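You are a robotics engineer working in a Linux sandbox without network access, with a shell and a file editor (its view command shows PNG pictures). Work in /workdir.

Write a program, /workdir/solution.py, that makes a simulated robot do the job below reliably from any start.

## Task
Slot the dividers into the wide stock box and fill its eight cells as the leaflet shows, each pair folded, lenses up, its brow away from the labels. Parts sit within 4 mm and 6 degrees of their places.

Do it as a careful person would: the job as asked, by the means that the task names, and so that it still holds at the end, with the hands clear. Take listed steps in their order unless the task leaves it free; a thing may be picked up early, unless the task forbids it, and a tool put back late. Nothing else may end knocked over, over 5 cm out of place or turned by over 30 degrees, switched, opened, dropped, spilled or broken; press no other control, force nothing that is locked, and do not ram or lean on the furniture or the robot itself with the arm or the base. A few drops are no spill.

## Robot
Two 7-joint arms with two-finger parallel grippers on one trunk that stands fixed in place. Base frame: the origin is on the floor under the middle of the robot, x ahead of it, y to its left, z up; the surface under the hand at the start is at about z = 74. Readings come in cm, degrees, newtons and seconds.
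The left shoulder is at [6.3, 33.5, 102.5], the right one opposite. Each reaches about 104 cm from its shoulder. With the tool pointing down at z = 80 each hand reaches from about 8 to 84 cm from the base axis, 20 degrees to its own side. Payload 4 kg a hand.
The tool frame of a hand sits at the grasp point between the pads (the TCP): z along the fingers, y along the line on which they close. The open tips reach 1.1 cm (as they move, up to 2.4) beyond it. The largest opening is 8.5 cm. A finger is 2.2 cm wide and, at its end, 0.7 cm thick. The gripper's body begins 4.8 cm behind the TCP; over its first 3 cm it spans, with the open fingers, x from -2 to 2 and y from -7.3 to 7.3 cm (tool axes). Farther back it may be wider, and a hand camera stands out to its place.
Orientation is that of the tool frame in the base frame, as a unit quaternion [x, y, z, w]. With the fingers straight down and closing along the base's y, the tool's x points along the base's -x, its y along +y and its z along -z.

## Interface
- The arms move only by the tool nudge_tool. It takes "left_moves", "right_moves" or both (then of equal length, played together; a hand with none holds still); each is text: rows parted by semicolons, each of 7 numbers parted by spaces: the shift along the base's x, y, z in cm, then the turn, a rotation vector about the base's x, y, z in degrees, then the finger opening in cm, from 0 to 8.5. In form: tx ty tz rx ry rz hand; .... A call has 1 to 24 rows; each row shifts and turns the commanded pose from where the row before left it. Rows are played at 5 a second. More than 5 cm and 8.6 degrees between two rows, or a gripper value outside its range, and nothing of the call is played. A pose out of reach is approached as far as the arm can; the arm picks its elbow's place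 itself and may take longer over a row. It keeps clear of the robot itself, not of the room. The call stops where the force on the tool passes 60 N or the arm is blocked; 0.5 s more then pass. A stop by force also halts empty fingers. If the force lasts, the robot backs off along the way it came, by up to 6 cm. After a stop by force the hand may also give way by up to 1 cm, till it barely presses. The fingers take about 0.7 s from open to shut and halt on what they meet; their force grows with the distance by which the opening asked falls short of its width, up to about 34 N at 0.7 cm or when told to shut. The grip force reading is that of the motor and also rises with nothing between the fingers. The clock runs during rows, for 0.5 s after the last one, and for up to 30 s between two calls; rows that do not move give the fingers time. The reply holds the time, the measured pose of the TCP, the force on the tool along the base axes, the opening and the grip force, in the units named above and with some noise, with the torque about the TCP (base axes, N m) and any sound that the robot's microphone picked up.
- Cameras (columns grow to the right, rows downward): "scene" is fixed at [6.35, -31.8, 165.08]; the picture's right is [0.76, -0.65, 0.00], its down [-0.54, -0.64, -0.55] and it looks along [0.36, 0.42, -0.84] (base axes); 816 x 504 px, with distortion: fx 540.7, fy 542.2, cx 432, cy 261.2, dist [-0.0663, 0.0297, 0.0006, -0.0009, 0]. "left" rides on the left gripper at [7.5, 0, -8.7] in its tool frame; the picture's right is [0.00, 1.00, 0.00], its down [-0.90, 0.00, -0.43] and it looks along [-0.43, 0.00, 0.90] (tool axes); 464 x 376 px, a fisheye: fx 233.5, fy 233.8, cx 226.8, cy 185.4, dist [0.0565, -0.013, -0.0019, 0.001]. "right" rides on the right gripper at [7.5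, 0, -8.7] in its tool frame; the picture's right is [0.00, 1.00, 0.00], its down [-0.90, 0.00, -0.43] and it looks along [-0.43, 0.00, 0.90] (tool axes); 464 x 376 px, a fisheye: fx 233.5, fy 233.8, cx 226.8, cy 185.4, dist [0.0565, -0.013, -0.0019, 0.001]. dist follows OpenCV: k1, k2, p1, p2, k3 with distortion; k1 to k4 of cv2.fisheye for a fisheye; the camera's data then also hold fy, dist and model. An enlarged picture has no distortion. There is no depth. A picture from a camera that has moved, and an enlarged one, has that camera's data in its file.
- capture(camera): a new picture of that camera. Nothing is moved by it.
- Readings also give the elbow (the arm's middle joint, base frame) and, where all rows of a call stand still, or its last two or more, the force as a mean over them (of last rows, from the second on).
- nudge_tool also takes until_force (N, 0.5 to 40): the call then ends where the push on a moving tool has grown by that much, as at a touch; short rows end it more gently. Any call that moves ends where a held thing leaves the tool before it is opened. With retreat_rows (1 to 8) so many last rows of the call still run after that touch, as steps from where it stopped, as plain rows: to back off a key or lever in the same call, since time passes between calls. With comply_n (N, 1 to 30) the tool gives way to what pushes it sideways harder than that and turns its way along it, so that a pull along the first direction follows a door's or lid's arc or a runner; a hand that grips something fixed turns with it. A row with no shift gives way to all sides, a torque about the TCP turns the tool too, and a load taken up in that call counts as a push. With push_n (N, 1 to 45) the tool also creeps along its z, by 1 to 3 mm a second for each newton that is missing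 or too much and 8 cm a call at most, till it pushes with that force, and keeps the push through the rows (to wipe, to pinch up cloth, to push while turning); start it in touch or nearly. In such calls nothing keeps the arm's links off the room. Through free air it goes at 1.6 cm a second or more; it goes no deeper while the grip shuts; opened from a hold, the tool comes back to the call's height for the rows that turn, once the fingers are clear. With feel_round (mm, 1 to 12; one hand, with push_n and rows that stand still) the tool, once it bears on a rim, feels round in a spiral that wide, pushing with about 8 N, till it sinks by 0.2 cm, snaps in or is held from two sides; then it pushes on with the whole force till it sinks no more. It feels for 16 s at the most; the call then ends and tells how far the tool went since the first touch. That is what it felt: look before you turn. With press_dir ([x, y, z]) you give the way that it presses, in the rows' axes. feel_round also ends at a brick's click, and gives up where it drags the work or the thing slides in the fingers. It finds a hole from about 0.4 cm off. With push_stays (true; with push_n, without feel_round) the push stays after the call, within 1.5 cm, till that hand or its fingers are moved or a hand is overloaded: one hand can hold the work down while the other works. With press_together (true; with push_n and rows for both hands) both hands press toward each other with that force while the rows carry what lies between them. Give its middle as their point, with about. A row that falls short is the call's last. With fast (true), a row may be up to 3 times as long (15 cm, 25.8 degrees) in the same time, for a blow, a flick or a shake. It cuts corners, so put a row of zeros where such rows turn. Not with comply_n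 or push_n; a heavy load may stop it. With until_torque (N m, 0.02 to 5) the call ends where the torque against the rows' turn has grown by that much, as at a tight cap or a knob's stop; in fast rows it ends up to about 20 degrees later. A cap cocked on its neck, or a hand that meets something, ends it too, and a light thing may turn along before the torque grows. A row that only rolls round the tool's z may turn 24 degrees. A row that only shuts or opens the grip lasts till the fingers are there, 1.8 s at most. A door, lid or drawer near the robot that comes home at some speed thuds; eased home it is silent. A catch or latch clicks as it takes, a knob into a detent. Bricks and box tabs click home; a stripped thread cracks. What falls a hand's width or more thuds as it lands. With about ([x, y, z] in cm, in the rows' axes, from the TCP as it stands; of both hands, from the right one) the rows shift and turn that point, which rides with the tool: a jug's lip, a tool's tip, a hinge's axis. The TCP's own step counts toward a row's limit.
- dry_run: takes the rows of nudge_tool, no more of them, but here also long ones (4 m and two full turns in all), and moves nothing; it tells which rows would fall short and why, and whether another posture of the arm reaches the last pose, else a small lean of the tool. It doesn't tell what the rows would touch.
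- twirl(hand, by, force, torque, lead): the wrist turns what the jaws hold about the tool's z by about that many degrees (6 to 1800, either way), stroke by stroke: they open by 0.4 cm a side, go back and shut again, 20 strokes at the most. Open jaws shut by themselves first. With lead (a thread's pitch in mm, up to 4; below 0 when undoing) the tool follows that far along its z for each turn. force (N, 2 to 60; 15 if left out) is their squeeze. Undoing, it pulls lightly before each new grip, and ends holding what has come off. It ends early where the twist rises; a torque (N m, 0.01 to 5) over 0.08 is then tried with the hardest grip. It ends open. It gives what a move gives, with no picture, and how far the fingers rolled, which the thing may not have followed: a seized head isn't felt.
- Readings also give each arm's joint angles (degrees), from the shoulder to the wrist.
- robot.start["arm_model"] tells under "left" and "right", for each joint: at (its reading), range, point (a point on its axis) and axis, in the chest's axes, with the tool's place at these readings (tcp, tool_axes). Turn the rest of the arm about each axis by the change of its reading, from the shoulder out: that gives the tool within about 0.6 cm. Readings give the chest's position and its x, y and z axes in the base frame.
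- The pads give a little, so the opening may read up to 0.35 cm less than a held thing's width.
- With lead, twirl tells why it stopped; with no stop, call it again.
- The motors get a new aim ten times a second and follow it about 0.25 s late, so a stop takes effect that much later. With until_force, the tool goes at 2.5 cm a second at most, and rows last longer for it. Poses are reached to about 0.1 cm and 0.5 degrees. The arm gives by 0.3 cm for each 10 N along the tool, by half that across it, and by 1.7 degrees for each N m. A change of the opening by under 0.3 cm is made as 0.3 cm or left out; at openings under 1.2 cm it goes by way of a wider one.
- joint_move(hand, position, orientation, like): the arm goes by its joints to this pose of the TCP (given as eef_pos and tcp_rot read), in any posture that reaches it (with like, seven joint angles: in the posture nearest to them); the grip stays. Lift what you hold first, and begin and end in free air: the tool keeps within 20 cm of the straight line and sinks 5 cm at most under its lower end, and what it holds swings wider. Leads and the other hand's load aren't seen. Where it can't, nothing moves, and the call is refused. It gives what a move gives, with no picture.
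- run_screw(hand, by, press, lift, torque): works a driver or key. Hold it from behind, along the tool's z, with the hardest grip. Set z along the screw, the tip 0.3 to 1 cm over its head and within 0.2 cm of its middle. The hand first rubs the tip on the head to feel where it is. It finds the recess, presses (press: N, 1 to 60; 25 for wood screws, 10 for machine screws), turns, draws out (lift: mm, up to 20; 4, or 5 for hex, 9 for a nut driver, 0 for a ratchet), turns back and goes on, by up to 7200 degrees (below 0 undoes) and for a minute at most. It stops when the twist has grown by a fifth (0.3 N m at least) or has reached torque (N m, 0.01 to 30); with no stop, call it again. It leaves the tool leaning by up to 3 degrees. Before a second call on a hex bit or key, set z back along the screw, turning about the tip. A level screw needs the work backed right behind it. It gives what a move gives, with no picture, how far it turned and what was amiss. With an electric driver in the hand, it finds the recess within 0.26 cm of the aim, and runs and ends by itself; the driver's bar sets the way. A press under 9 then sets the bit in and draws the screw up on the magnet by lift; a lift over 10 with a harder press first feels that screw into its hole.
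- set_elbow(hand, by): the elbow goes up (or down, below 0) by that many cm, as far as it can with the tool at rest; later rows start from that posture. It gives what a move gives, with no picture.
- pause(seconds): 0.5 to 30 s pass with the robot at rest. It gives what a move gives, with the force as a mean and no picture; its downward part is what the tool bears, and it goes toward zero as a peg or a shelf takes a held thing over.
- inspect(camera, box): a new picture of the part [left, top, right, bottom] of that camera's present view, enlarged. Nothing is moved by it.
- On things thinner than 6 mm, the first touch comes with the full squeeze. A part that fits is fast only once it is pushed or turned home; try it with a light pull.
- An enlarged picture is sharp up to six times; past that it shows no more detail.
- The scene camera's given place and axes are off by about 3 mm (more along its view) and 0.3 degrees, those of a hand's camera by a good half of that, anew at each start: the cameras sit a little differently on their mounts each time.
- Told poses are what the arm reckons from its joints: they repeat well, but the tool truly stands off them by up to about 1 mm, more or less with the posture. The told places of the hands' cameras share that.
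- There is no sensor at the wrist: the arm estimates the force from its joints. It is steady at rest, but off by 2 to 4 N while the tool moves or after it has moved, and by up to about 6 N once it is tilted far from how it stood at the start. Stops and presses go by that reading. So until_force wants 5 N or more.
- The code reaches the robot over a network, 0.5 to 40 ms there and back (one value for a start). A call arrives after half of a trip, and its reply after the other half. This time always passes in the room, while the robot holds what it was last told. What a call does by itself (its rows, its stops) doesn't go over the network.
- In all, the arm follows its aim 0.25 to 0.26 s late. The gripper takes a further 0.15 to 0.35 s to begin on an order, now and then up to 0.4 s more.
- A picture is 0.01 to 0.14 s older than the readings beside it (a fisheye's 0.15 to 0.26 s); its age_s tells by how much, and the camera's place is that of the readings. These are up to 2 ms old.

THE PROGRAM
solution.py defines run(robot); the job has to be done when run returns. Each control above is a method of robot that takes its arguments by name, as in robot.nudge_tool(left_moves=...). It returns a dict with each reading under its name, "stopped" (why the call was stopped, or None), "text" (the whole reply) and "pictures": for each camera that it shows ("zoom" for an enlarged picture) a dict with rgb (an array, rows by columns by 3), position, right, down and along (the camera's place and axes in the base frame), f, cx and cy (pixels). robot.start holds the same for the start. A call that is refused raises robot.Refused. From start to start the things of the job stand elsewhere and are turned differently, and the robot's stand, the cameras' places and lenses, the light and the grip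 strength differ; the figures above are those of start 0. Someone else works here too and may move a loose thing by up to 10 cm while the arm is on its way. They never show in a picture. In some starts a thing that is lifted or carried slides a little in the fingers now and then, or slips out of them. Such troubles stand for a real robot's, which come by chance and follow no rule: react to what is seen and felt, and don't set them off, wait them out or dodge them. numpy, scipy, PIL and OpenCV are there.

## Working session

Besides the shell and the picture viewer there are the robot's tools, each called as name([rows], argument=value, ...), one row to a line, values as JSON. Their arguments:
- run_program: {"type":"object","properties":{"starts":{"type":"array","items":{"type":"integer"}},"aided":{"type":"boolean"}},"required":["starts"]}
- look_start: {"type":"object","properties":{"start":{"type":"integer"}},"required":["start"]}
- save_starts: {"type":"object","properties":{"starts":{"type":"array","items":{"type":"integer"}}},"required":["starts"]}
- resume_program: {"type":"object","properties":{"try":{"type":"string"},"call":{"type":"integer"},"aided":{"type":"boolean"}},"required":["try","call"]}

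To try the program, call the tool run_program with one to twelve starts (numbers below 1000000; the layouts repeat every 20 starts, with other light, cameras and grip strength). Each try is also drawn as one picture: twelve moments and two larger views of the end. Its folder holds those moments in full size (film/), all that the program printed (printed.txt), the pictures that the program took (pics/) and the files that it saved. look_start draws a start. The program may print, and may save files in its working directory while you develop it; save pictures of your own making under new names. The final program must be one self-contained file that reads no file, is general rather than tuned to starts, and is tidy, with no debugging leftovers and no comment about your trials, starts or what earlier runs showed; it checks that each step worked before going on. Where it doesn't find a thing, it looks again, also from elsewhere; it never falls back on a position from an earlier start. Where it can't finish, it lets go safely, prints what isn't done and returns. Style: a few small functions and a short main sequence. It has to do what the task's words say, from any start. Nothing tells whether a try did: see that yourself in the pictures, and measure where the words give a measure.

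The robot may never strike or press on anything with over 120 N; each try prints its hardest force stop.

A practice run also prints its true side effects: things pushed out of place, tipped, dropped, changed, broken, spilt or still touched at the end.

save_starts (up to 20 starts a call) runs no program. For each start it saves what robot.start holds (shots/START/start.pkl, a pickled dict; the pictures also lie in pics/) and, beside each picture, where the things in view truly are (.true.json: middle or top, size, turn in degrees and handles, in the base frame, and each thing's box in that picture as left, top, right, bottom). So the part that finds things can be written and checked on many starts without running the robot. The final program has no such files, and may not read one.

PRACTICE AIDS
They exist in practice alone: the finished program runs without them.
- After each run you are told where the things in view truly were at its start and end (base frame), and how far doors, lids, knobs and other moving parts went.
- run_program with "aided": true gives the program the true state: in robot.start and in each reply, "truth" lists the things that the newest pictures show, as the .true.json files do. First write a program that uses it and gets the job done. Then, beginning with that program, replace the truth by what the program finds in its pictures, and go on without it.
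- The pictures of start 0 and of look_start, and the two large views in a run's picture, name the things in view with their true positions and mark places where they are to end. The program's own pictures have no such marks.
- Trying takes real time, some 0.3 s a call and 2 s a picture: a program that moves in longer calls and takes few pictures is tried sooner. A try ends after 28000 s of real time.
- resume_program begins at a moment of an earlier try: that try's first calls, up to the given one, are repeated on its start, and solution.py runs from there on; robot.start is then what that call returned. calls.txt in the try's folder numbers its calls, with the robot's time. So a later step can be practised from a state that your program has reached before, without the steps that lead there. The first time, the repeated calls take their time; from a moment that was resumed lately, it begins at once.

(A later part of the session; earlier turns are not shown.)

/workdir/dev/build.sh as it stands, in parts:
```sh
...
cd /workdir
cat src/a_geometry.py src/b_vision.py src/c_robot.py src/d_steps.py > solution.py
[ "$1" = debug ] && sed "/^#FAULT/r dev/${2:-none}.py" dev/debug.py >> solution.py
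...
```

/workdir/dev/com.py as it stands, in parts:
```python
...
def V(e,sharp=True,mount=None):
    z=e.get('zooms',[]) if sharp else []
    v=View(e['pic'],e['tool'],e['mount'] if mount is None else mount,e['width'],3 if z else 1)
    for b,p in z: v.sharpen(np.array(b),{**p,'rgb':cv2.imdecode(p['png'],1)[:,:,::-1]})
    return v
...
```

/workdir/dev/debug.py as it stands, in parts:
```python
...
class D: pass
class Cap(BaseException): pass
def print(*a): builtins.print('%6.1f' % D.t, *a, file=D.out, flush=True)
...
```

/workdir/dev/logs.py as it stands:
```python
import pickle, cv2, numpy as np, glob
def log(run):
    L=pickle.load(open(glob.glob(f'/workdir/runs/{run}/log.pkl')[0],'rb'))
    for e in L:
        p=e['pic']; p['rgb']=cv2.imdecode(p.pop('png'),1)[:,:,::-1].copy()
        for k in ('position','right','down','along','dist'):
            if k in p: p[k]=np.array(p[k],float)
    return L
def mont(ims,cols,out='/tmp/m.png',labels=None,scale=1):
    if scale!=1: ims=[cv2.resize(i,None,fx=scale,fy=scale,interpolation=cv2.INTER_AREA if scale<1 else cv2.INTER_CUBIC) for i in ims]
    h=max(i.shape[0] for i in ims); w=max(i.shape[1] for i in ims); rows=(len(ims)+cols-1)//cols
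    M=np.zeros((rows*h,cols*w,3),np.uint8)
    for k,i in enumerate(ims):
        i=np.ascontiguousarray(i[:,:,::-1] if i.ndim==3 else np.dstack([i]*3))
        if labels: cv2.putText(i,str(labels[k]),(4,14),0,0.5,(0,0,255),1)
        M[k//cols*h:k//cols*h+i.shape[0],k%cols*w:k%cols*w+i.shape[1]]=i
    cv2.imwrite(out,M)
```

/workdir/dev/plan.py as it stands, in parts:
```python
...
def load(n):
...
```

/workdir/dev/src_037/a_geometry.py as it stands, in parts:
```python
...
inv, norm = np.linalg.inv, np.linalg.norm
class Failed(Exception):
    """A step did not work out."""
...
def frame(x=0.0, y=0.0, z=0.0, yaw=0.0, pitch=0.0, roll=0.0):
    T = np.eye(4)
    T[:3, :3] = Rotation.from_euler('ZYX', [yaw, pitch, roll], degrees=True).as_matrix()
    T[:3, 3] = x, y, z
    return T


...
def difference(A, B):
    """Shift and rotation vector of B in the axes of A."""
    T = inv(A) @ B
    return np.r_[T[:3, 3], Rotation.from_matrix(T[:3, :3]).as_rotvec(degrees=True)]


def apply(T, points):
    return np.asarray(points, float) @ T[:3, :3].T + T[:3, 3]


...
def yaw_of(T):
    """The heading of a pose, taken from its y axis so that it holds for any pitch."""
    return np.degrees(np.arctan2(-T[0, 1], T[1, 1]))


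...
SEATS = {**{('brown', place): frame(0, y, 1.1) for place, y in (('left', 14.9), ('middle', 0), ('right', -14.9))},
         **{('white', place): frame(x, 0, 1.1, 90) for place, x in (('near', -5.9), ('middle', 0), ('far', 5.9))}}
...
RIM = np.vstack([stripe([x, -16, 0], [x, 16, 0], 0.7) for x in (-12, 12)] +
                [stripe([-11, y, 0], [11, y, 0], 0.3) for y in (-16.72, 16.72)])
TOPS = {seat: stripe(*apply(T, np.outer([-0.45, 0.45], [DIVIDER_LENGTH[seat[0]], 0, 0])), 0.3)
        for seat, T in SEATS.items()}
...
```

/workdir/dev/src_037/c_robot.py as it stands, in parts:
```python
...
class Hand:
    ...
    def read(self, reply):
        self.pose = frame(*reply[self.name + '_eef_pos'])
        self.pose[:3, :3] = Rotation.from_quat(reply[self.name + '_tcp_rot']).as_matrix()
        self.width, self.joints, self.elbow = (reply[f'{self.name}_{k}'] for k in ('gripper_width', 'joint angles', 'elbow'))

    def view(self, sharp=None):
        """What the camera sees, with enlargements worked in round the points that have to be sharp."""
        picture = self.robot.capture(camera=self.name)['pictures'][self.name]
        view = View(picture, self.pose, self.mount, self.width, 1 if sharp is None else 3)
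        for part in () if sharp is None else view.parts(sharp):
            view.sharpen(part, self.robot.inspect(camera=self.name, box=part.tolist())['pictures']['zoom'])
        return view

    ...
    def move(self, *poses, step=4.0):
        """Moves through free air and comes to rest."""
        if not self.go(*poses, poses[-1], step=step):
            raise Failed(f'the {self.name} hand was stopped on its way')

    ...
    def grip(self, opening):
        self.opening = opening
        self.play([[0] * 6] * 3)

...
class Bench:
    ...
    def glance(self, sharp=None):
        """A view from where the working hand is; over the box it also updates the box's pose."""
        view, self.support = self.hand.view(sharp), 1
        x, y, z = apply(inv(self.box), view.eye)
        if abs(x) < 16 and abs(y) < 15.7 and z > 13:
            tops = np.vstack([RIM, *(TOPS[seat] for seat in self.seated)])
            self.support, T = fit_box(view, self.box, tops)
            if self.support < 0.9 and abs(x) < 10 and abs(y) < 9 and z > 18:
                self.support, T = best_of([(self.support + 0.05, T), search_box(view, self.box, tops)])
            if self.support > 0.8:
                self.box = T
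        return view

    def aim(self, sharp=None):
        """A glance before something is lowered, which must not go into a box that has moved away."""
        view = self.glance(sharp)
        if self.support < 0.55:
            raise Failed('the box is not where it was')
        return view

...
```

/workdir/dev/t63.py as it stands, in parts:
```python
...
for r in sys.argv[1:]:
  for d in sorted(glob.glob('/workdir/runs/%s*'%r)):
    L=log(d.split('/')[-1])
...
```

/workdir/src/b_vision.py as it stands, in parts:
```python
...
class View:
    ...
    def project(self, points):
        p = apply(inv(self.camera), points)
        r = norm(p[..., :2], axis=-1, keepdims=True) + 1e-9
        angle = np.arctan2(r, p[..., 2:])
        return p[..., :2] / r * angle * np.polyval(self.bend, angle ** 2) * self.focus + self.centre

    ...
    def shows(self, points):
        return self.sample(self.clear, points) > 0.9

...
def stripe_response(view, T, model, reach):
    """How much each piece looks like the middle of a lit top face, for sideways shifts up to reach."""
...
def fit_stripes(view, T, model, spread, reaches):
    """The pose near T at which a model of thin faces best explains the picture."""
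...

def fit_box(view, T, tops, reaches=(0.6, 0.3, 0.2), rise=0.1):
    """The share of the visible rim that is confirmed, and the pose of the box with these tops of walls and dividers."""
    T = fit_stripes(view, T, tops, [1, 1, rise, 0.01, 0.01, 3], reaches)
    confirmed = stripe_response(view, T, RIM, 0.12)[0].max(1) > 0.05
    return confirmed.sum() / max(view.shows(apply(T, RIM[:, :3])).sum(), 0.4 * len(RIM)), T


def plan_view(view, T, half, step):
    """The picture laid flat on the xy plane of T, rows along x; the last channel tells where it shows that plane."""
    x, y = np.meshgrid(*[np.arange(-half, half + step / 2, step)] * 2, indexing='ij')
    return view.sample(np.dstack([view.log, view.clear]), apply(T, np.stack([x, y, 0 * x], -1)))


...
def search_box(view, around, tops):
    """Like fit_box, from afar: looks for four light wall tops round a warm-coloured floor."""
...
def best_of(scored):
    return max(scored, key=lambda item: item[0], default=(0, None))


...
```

```bash
cd /workdir; grep -v "    ends" runs/038_start186/out.txt | awk '$1>476 && $1<570' | grep -v "stop call" | cut -c1-200; python - <<'E'
exec(open('/workdir/dev/com.py').read())
L=log('038_start186')
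for i,e in enumerate(L):
    if 96<=i<=116:
        b=[t for t in e['truth'] if 'box' in t['name']]; w=[t['centre'] for t in e['truth'] if 'white' in t['name']]
        print(i,e['tag'],e['hand'],round(e['t']),e.get('support') and round(e['support'],2),e['box'][:3,3],round(yaw_of(e['box']),1),b and b[0]['centre'],w[:1], apply(inv(e['box']),V(e,False).eye))
E
```

```text
 476.1   held score 0.88 [-0.02 -0.01 -0.06 0.73 1.64 -0.24] w 5.0 err [0.04 -0.06 -0.04 0.40] tilt 4/4 box 
 484.3   located score 0.89 to cell [-0.04 0.26 0.58 -0.29 -0.08 0.08] err [-0.01 0.00 0.47 0.30] tilt 4/5 box 
 484.3 == red reading glasses call 370
 491.2   located score 0.91 to cell [26.26 34.65 -2.75 0.24 0.37 5.84] err [0.06 -0.03 0.20 0.07] tilt 5/5 box 
 492.9   range 0.87 [-0.01 -0.02 -0.15 -0.50 -2.13 -0.14] err [0.05 -0.05 0.05 -0.08] tilt 5/5
 492.9   plan left grasp [-1.30 3.40 0.44] axis [0.00 0.13 -0.99] flip False place None
 495.3   confirm 0.91 [0.03 0.03 0.03 -0.23 0.70 0.37] err [0.07 -0.02 0.08 0.28] tilt 4/5
 497.1   confirm 0.89 [-0.00 -0.03 -0.06 0.35 -0.46 -0.50] err [0.07 -0.05 0.03 -0.21] tilt 5/5
 503.6   held score 0.89 [-0.07 -0.02 0.03 -0.21 1.23 -0.41] w 4.92 err [0.05 -0.02 0.02 0.18] tilt 5/4 box 
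 512.1   located score 0.89 to cell [0.02 -0.01 0.58 0.24 -0.03 0.56] err [-0.01 0.00 0.51 -0.28] tilt 5/5 box 
 512.1 == blue sunglasses call 389
 514.3   located score 0.90 to cell [-0.06 -0.18 -0.12 0.54 -0.09 0.34] err [0.01 -0.01 0.07 -0.54] tilt 5/5 box 
 514.3 == green sunglasses call 391
 515.8   located score 0.89 to cell [-0.22 0.18 0.24 -0.33 -0.13 0.19] err [-0.05 0.14 0.21 -0.68] tilt 4/5 box 
 515.8 == yellow sunglasses call 393
 517.3   located score 0.82 to cell [-0.16 0.06 0.51 2.29 -0.12 0.44] err [0.02 0.07 0.50 -0.30] tilt 7/5 box 
 517.3 == red sunglasses call 395
 519.5   located score 0.86 to cell [-0.05 0.06 0.39 0.77 -0.14 -0.22] err [0.02 -0.03 0.36 -0.09] tilt 5/5 box 
 519.5 == blue reading glasses call 397
 521.7     box support 0.66 locate_pair 103
 521.7   located score 0.87 to cell [1.67 -0.71 1.11 -0.52 0.02 1.56] err [-0.02 -0.09 0.39 0.36] tilt 4/5 box 
 529.7   range 0.88 [0.00 0.02 -0.28 0.49 -0.30 0.19] err [-0.01 -0.05 0.11 0.56] tilt 4/5
 529.7   plan right grasp [-1.30 3.40 0.44] axis [0.00 0.13 -0.99] flip False place None
 532.5   confirm 0.92 [0.01 0.02 -0.11 -0.52 0.91 -0.10] err [-0.01 -0.02 0.00 0.46] tilt 4/5
 534.3   confirm 0.88 [0.02 -0.00 0.07 -0.38 -0.10 0.09] err [0.02 -0.03 0.07 0.56] tilt 4/5
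 538.4   held score 0.91 [0.05 -0.01 -0.10 0.14 0.52 0.20] w 4.96 err [-0.03 0.05 -0.04 0.08] tilt 4/5 box 
 543.1     feel left 4.46 w 4.92
 544.2   held score 0.92 [-0.24 -0.00 0.36 0.13 16.23 -1.68] w 4.92 err [0.04 0.02 -0.01 0.27] tilt 17/16 box 
 547.8     feel left 4.85 w 4.92
 548.9   held score 0.93 [-0.27 0.03 0.34 1.17 19.96 -1.78] w 4.92 err [-0.01 0.02 -0.10 0.62] tilt 20/19 box 
 552.6     feel left 4.83 w 4.92
 552.6 blue reading glasses: it did not go down
 559.8     feel left 0.21 w 4.92
 566.8   located score 0.86 to cell [-0.40 -0.13 0.23 -0.67 -0.05 0.86] err [-0.07 -0.11 0.13 0.44] tilt 4/5 box 
 568.6   range 0.85 [0.06 0.02 -0.08 0.13 -0.52 0.12] err [-0.01 -0.08 0.05 0.57] tilt 4/5
 568.6   plan right grasp [-0.80 3.40 0.44] axis [0.00 0.13 -0.99] flip False place None
96 confirm_pair left 497 None [44.58  3.39 78.26] -0.8 [] [[38.6, 3.5, 77.4]] [23.27 29.39  8.19]
97 set_pair_down left 504 0.91 [44.58  3.39 78.26] -0.8 [] [[38.6, 3.5, 77.4]] [-2.49 -5.97 14.79]
98 locate_pair left 512 0.97 [44.55  3.36 78.31] -0.8 [] [[38.6, 3.5, 77.4]] [-8.77 -7.43 19.13]
99 locate_pair left 514 0.98 [44.53  3.37 78.31] -0.8 [] [[38.6, 3.5, 77.4]] [ 9.03  7.15 19.3 ]
100 locate_pair left 516 0.95 [44.51  3.44 78.62] -0.9 [] [[38.6, 3.5, 77.4]] [ 2.78  7.53 19.  ]
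101 locate_pair left 517 0.72 [44.51  3.47 78.36] -0.9 [] [[38.6, 3.5, 77.4]] [-2.91  7.31 19.57]
102 locate_pair left 520 0.97 [44.63  3.37 78.39] -0.7 [] [[38.6, 3.5, 77.4]] [-8.85  7.38 19.23]
103 locate_pair left 522 0.56 [44.62  3.35 78.37] -0.9 [] [[38.6, 3.5, 77.4]] [ 8.91 -7.57 19.27]
104 range_pair right 530 0.75 [43.09  4.35 77.74] -2.2 [44.5, 3.4, 76.6] [[38.6, 3.5, 77.4]] [10.57  1.53 18.25]
105 confirm_pair right 532 None [43.09  4.35 77.74] -2.2 [] [[38.6, 3.5, 77.4]] [16.69 -7.55 11.9 ]
106 confirm_pair right 534 None [43.09  4.35 77.74] -2.2 [50.0, -1.5, 75.0] [[38.6, 3.5, 77.4]] [16.83 -6.8   8.9 ]
107 set_pair_down right 538 0.71 [43.09  4.35 77.74] -2.2 [] [[38.6, 3.5, 77.4]] [15.03 -6.27 14.92]
108 set_pair_down right 544 0.76 [43.09  4.35 77.74] -2.2 [] [[38.6, 3.5, 77.4]] [15.04 -6.37 14.89]
109 set_pair_down right 549 0.73 [43.09  4.35 77.74] -2.2 [] [[38.6, 3.5, 77.4]] [14.99 -6.42 14.92]
110 recover right 564 0.99 [43.09  4.35 77.74] -2.2 [44.5, 3.4, 76.6] [[38.6, 3.5, 77.4]] [-0.01 -0.21 23.99]
111 locate_pair right 567 0.94 [44.52  3.45 78.31] -0.7 [] [[38.6, 3.5, 77.4]] [ 8.84 -7.95 19.51]
112 range_pair right 569 0.93 [44.44  3.35 78.32] -0.4 [44.5, 3.4, 76.6] [[38.6, 3.5, 77.4]] [ 8.52  2.21 17.43]
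113 confirm_pair right 572 None [44.57  3.41 78.33] -0.9 [] [[38.6, 3.5, 77.4]] [14.99 -6.71 11.32]
114 confirm_pair right 573 None [44.57  3.41 78.33] -0.9 [50.0, -1.5, 75.0] [[38.6, 3.5, 77.4]] [15.24 -6.18  8.28]
115 set_pair_down right 578 0.95 [44.57  3.41 78.33] -0.9 [] [[38.6, 3.5, 77.4]] [15.56 -6.25 14.83]
116 locate_pair right 586 0.98 [44.55  3.42 78.32] -0.7 [] [[38.6, 3.5, 77.4]] [ 8.91 -7.73 19.07]
```

```bash
cd /workdir; cat > dev/t64.py <<'E'
exec(open('/workdir/dev/com.py').read())
L=log('038_start186'); ims=[]
tops=np.vstack([RIM,*TOPS.values()])
for i in (101,103):
    e=L[i]; v=V(e)
    s0=(stripe_response(v,e['box'],RIM,0.12)[0].max(1)>0.05).sum()/v.shows(apply(e['box'],RIM[:,:3])).sum()
    s1,T1=fit_box(v,e['box'],tops); s2,T2=search_box(v,e['box'],tops)
    print(i,s0,s1,difference(e['box'],T1),s2,difference(e['box'],T2))
    for T in (e['box'],T1,T2):
        r=stripe_response(v,T,tops,0.12)[0].max(1)>0.05; sh=v.shows(apply(T,tops[:,:3]))
        print('   all tops',r.sum()/sh.sum())
    im=cv2.resize(e['pic']['rgb'],None,fx=2,fy=2,interpolation=cv2.INTER_CUBIC)
    for T,c in ((e['box'],(0,255,0)),(T1,(255,255,0)),(T2,(255,0,0))):
        for p in v.project(apply(T,tops[:,:3]))*2+0.5: cv2.circle(im,tuple(p.round().astype(int)),1,c,-1)
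    ims.append(im)
mont(ims,2)
E
python dev/t64.py
```

```text
101 0.9452054794520548 0.8783783783783784 [ 0.13 -0.11  0.03 -0.01 -0.    0.12] 0.7241379310344828 [-5.77 -0.11  0.08 -0.   -0.    0.11]
   all tops 0.9551569506726457
   all tops 0.9375
   all tops 0.8384279475982532
103 0.9365079365079365 0.6612903225806451 [-0.13  0.19  0.24  0.    0.    0.15] 0.859375 [-1.54  0.98 -0.63  0.    0.   -1.33]
   all tops 0.8579234972677595
   all tops 0.8379888268156425
   all tops 0.6630434782608695
```

View /tmp/m.png

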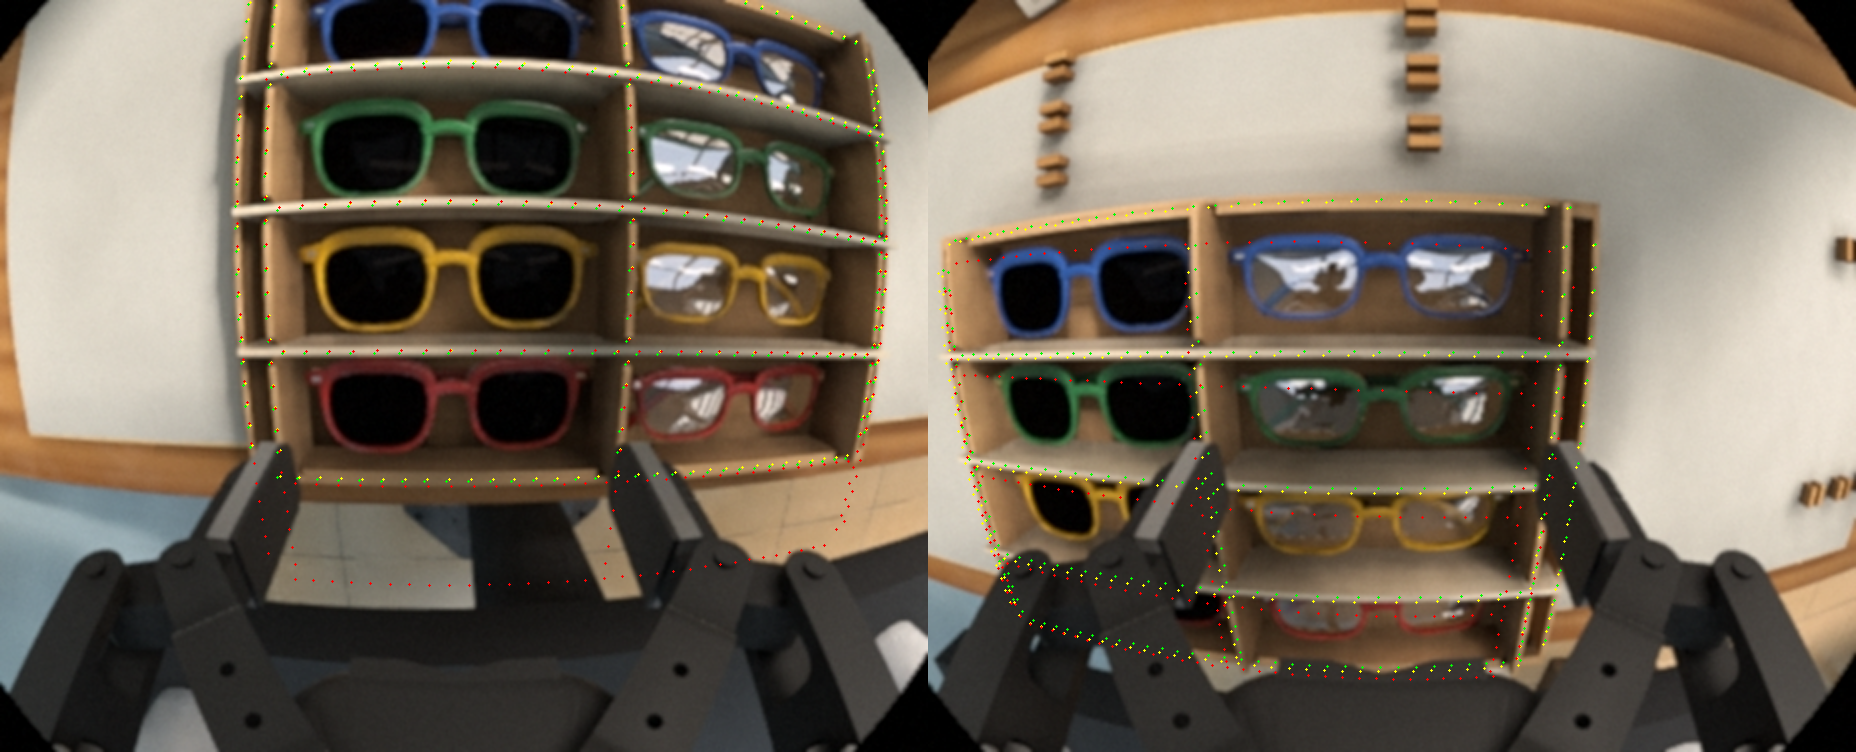

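```bash
cd /workdir; cat > dev/t65.py <<'E'
exec(open('/workdir/dev/com.py').read())
import glob
def sup(v,T,m):
    return (stripe_response(v,T,m,0.12)[0].max(1)>0.05).sum()/max(v.shows(apply(T,m[:,:3])).sum(),0.4*len(m))
R=[]
for r in sys.argv[2:]:
  for d in sorted(glob.glob('/workdir/runs/%s*'%r)):
    L=log(d.split('/')[-1]); seats=list(SEATS)
    for i,e in enumerate(L):
        if 'support' not in e or e['cur'] is None or e['box'] is None: continue
        n=6 if 'glasses' in e['cur'] else seats.index(tuple(e['cur'].split()[::2]))
        tops=np.vstack([RIM,*(TOPS[s] for s in seats[:n])])
        v=V(e); x,y,z=apply(inv(e['box']),v.eye)
        s1,T1=fit_box(v,e['box'],tops)
        row=dict(run=d[-12:],i=i,tag=e['tag'],n=n,eye=(x,y,z),old=(sup(v,e['box'],RIM),sup(v,e['box'],tops)),fit=(s1,sup(v,T1,tops)),dfit=difference(e['box'],T1))
        if s1<0.9 and abs(x)<10 and abs(y)<9 and z>18:
            s2,T2=search_box(v,e['box'],tops); row.update(search=(s2,sup(v,T2,tops)),ds=difference(e['box'],T2))
        R.append(row)
pickle.dump(R,open(sys.argv[1],'wb'))
E
(timeout 570 python dev/t65.py /tmp/b1.pkl 038 &  timeout 570 python dev/t65.py /tmp/b2.pkl 029; wait); python - <<'E'
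import pickle,numpy as np
np.set_printoptions(precision=2,suppress=True,linewidth=170)
R=pickle.load(open('/tmp/b1.pkl','rb'))+pickle.load(open('/tmp/b2.pkl','rb'))
print(len(R), sum('search' in r for r in R))
for k in ('old','fit'):
    A=np.array([r[k] for r in R]); print(k,np.percentile(A,[0,1,5,25,50],axis=0).T)
for r in R:
    if 'search' in r and (np.hypot(*r['ds'][:2])>0.6) and r['search'][0]>0.7: print(r['run'],r['i'],r['n'],np.array(r['old']),np.array(r['fit']),np.array(r['search']),r['ds'][[0,1,2,5]])
print('low fits')
for r in R:
    if r['fit'][0]<0.78: print(r['run'],r['i'],r['tag'],r['n'],np.array(r['old']),np.array(r['fit']),r['dfit'][[0,1,2,5]])
E
```

```text
884 48
old [[0.35 0.53 0.74 0.9  0.95]
 [0.27 0.53 0.85 0.93 0.96]]
fit [[0.35 0.61 0.76 0.92 0.95]
 [0.27 0.6  0.9  0.95 0.96]]
038_start178 57 6 [0.79 0.91] [0.78 0.91] [0.78 0.87] [ 5.86 -0.02 -0.1  -0.11]
038_start186 51 6 [0.89 0.93] [0.89 0.93] [0.79 0.72] [-0.29 -0.59 -0.34  2.84]
038_start186 63 6 [0.88 0.95] [0.88 0.94] [0.72 0.85] [-5.86 -0.01  0.01 -0.16]
038_start186 101 6 [0.95 0.96] [0.88 0.94] [0.72 0.84] [-5.77 -0.11  0.08  0.11]
038_start186 103 6 [0.94 0.86] [0.66 0.84] [0.86 0.66] [-1.54  0.98 -0.63 -1.33]
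038_start186 110 6 [0.68 0.73] [0.85 0.79] [0.99 1.  ] [ 1.46 -0.85  0.57  1.52]
low fits
038_start178 68 set_pair_down 6 [0.76 0.9 ] [0.74 0.88] [-0.02 -0.03  0.12 -0.09]
038_start183 68 set_pair_down 6 [0.74 0.9 ] [0.72 0.88] [-0.02  0.07 -0.01  0.07]
038_start184 50 set_pair_down 6 [0.74 0.88] [0.74 0.9 ] [ 0.22 -0.07  0.17 -0.12]
038_start184 72 set_pair_down 6 [0.69 0.97] [0.69 0.95] [ 0.01 -0.08 -0.01  0.01]
038_start184 78 set_pair_down 6 [0.76 0.88] [0.76 0.88] [ 0.01  0.   -0.03 -0.08]
038_start185 41 locate_divider 5 [0.35 0.27] [0.35 0.27] [0.05 0.19 0.13 0.24]
038_start185 62 set_pair_down 6 [0.72 0.97] [0.72 0.98] [-0.1  -0.23  0.01 -0.19]
038_start185 68 set_pair_down 6 [0.76 0.88] [0.74 0.87] [0.13 0.07 0.06 0.16]
038_start186 50 set_pair_down 6 [0.76 0.92] [0.74 0.92] [ 0.14 -0.    0.13 -0.02]
038_start186 62 set_pair_down 6 [0.74 0.95] [0.74 0.96] [-0.   -0.02 -0.01 -0.14]
038_start186 68 set_pair_down 6 [0.76 0.91] [0.76 0.91] [ 0.04  0.01  0.   -0.03]
038_start186 103 locate_pair 6 [0.94 0.86] [0.66 0.84] [-0.13  0.19  0.24  0.15]
038_start186 104 range_pair 6 [0.49 0.54] [0.75 0.62] [-0.08 -0.7  -0.03  0.01]
038_start186 107 set_pair_down 6 [0.73 0.73] [0.71 0.7 ] [ 0.36 -0.24 -0.04  0.95]
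038_start186 108 set_pair_down 6 [0.75 0.67] [0.76 0.71] [ 0.45 -0.31  0.1   2.21]
038_start186 109 set_pair_down 6 [0.74 0.69] [0.73 0.74] [ 0.23  0.09 -0.03 -0.69]
038_start187 62 set_pair_down 6 [0.74 0.96] [0.74 0.95] [ 0.06 -0.01 -0.1  -0.19]
038_start187 68 set_pair_down 6 [0.76 0.9 ] [0.74 0.88] [ 0.06 -0.05  0.03  0.14]
038_start188 52 set_pair_down 6 [0.74 0.94] [0.76 0.95] [ 0.03  0.02  0.08 -0.25]
038_start188 70 set_pair_down 6 [0.76 0.9 ] [0.76 0.91] [ 0.06 -0.11  0.03  0.17]
038_start189 50 set_pair_down 6 [0.76 0.86] [0.74 0.9 ] [ 0.03 -0.    0.2   0.01]
038_start189 51 locate_pair 6 [0.75 0.89] [0.78 0.91] [0.04 0.14 0.1  0.05]
038_start189 62 set_pair_down 6 [0.69 0.95] [0.72 0.95] [-0.03 -0.03  0.14 -0.2 ]
038_start189 68 set_pair_down 6 [0.76 0.88] [0.74 0.87] [0.12 0.02 0.05 0.06]
038_start190 50 range_pair 6 [0.35 0.3 ] [0.35 0.3 ] [ 0.11 -0.17 -0.03  0.32]
038_start190 62 range_pair 6 [0.53 0.44] [0.53 0.44] [ 0.19 -0.06  0.03  0.21]
038_start190 65 set_pair_down 6 [0.74 0.95] [0.74 0.95] [ 0.22 -0.06  0.08  0.19]
038_start190 71 set_pair_down 6 [0.74 0.9 ] [0.74 0.9 ] [-0.12  0.1   0.07  0.06]
038_start190 85 range_pair 6 [0.35 0.48] [0.35 0.48] [ 0.16 -0.05  0.15  0.2 ]
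038_start191 67 set_pair_down 6 [0.74 0.94] [0.74 0.95] [-0.    0.05  0.   -0.09]
038_start191 73 set_pair_down 6 [0.74 0.88] [0.76 0.89] [ 0.12  0.01 -0.1   0.21]
029_start121 65 set_pair_down 6 [0.6 0.9] [0.67 0.93] [ 0.03 -0.04  0.21 -0.1 ]
029_start121 71 set_pair_down 6 [0.79 0.89] [0.74 0.87] [ 0.1  -0.08  0.07  0.22]
029_start124 67 set_pair_down 6 [0.74 0.98] [0.74 0.98] [-0.   -0.02  0.03  0.  ]
029_start125 66 set_pair_down 6 [0.74 0.98] [0.69 0.94] [ 0.11 -0.2   0.04 -0.09]
029_start125 72 set_pair_down 6 [0.74 0.88] [0.76 0.89] [ 0.   -0.03 -0.02  0.03]
029_start130 41 locate_divider 5 [0.35 0.27] [0.35 0.27] [0.02 0.08 0.1  0.37]
029_start130 47 range_pair 6 [0.35 0.3 ] [0.35 0.29] [0.04 0.03 0.23 0.08]
029_start130 59 range_pair 6 [0.53 0.45] [0.53 0.45] [-0.03  0.    0.01  0.08]
029_start130 62 set_pair_down 6 [0.74 0.98] [0.74 0.98] [-0.04 -0.02  0.    0.08]
029_start130 77 range_pair 6 [0.35 0.49] [0.35 0.49] [-0.05  0.14 -0.   -0.  ]
029_start131 79 set_pair_down 6 [0.74 0.94] [0.72 0.95] [-0.01 -0.14  0.07  0.04]
029_start135 50 set_pair_down 6 [0.76 0.94] [0.76 0.94] [0.14 0.02 0.06 0.08]
029_start135 59 range_pair 6 [0.53 0.44] [0.53 0.44] [0.14 0.09 0.08 0.43]
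029_start135 62 set_pair_down 6 [0.74 0.98] [0.74 0.95] [0.11 0.01 0.14 0.17]
029_start136 62 set_pair_down 6 [0.65 0.94] [0.62 0.94] [-0.06  0.02  0.01 -0.01]
029_start136 68 set_pair_down 6 [0.79 0.88] [0.76 0.87] [ 0.07  0.   -0.03 -0.05]
029_start137 62 set_pair_down 6 [0.74 0.96] [0.72 0.94] [-0.02  0.05 -0.02 -0.06]
029_start137 68 set_pair_down 6 [0.74 0.87] [0.72 0.86] [0.1  0.05 0.01 0.28]
029_start138 72 set_pair_down 6 [0.72 0.95] [0.72 0.95] [-0.04 -0.04 -0.01  0.  ]
029_start138 78 set_pair_down 6 [0.76 0.89] [0.72 0.86] [ 0.04 -0.13 -0.02 -0.32]
```

```bash
cd /workdir; python - <<'E'
import pickle,numpy as np
np.set_printoptions(precision=2,suppress=True,linewidth=170)
R=pickle.load(open('/tmp/b1.pkl','rb'))+pickle.load(open('/tmp/b2.pkl','rb'))
R=[r for r in R if not(r['run'].endswith('186') and 103<r['i']<111)]
for tag in sorted({r['tag'] for r in R}):
    S=[r for r in R if r['tag']==tag]; A=np.array([r['fit'] for r in S]); Dd=np.array([r['dfit'] for r in S])
    print(tag,len(S),'rim',np.percentile(A[:,0],[0,1,5,50]),'all',np.percentile(A[:,1],[0,1,5,50]),'d std',Dd.std(0)[[0,1,2,5]])
S=[r for r in R if r['tag']=='set_pair_down' and r['fit'][0]<=0.8]; Dd=np.array([r['dfit'] for r in S]); print(len(S),Dd.mean(0),Dd.std(0), np.array([r['eye'] for r in S]).mean(0))
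S=[r for r in R if r['tag']=='set_pair_down' and r['fit'][0]>0.8]; Dd=np.array([r['dfit'] for r in S]); print(len(S),Dd.mean(0),Dd.std(0))
S=[r for r in R if 'search' in r]; print(sorted([(round(r['fit'][1],2),round(r['search'][1],2),round(float(np.hypot(*r['ds'][:2])),1)) for r in S])[:14])
E
```

```text
insert_divider 122 rim [0.88 0.89 0.91 0.95] all [0.88 0.89 0.91 0.96] d std [0.08 0.1  0.09 0.14]
locate_divider 223 rim [0.35 0.79 0.88 0.96] all [0.27 0.76 0.89 0.97] d std [0.12 0.13 0.07 0.17]
locate_pair 328 rim [0.66 0.81 0.87 0.95] all [0.84 0.9  0.93 0.96] d std [0.07 0.07 0.07 0.13]
range_pair 14 rim [0.35 0.35 0.35 0.68] all [0.29 0.29 0.3  0.72] d std [0.08 0.08 0.08 0.23]
recover 11 rim [0.96 0.96 0.96 0.97] all [0.97 0.97 0.97 0.99] d std [0.1  0.1  0.05 0.21]
set_pair_down 155 rim [0.62 0.68 0.72 0.89] all [0.81 0.86 0.88 0.95] d std [0.08 0.08 0.08 0.15]
survey 26 rim [0.96 0.96 0.96 0.98] all [0.96 0.96 0.96 0.98] d std [0.07 0.09 0.04 0.11]
49 [ 0.03 -0.02  0.05 -0.   -0.   -0.01] [0.08 0.07 0.08 0.   0.   0.15] [ 4.02  8.79 15.08]
106 [-0.01  0.01  0.03 -0.    0.    0.  ] [0.08 0.08 0.08 0.   0.   0.15]
[(np.float64(0.84), np.float64(0.66), 1.8), (np.float64(0.89), np.float64(0.88), 0.1), (np.float64(0.91), np.float64(0.68), 5.6), (np.float64(0.91), np.float64(0.87), 5.9), (np.float64(0.92), np.float64(0.74), 5.8), (np.float64(0.92), np.float64(0.8), 5.9), (np.float64(0.92), np.float64(0.92), 0.0), (np.float64(0.92), np.float64(0.92), 0.1), (np.float64(0.92), np.float64(0.94), 0.1), (np.float64(0.93), np.float64(0.6), 6.0), (np.float64(0.93), np.float64(0.72), 0.7), (np.float64(0.93), np.float64(0.76), 5.7), (np.float64(0.93), np.float64(0.93), 0.1), (np.float64(0.94), np.float64(0.84), 5.8)]
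```

```bash
cd /workdir; python - <<'E'
p='src/b_vision.py'; s=open(p).read()
old=s[s.index("def fit_box"):s.index("def plan_view")]
new='''def fit_box(view, T, tops, reaches=(0.6, 0.3, 0.2), rise=0.1):
    """The share of these tops of walls and dividers that the view confirms, and the pose of the box near T."""
    T = fit_stripes(view, T, tops, [1, 1, rise, 0.01, 0.01, 3], reaches)
    confirmed = stripe_response(view, T, tops, 0.12)[0].max(1) > 0.05
    return confirmed.sum() / max(view.shows(apply(T, tops[:, :3])).sum(), 0.4 * len(tops)), T


'''
s=s.replace(old,new)
open(p,'w').write(s)
p='src/c_robot.py'; s=open(p).read()
s=s.replace("""                self.support, T = best_of([(self.support + 0.05, T), search_box(view, self.box, tops)])
""","""                elsewhere = search_box(view, self.box, tops)
                self.support, T = elsewhere if elsewhere[0] > 0.9 else (self.support, T)
""")
s=s.replace("if self.support < 0.55:","if self.support < 0.65:")
open(p,'w').write(s)
E
cat > dev/fault_flat.py <<'E'
D.rng = np.random.default_rng(); D.drops = 0
_ins = insert_divider
D.which = D.rng.choice(['left', 'middle', 'right'])
def insert_divider(bench, kind, place, facing, grasp):
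    if (place, D.drops) == (D.which, 0):
        D.drops = 1; hand = bench.hand
        dy, dz, roll = D.rng.choice([-1, 1, 1]) * D.rng.uniform(0.3, 0.8), D.rng.uniform(-4, 0), D.rng.uniform(-3, 3)
        hand.move(frame(0, dy, dz, 0) @ hand.pose @ frame(roll=roll)); hand.grip(3); hand.grip(0)
        print('  DROP', dy, dz, roll)
        raise Failed('INJECTED drop')
    return _ins(bench, kind, place, facing, grasp)
_slot = slot_divider
def slot_divider(bench, kind, place):
    if D.drops: raise Cap()
    return _slot(bench, kind, place)
D.cap0 = 560
E
dev/build.sh debug fault_flat
```

```text
1344 solution.py
```

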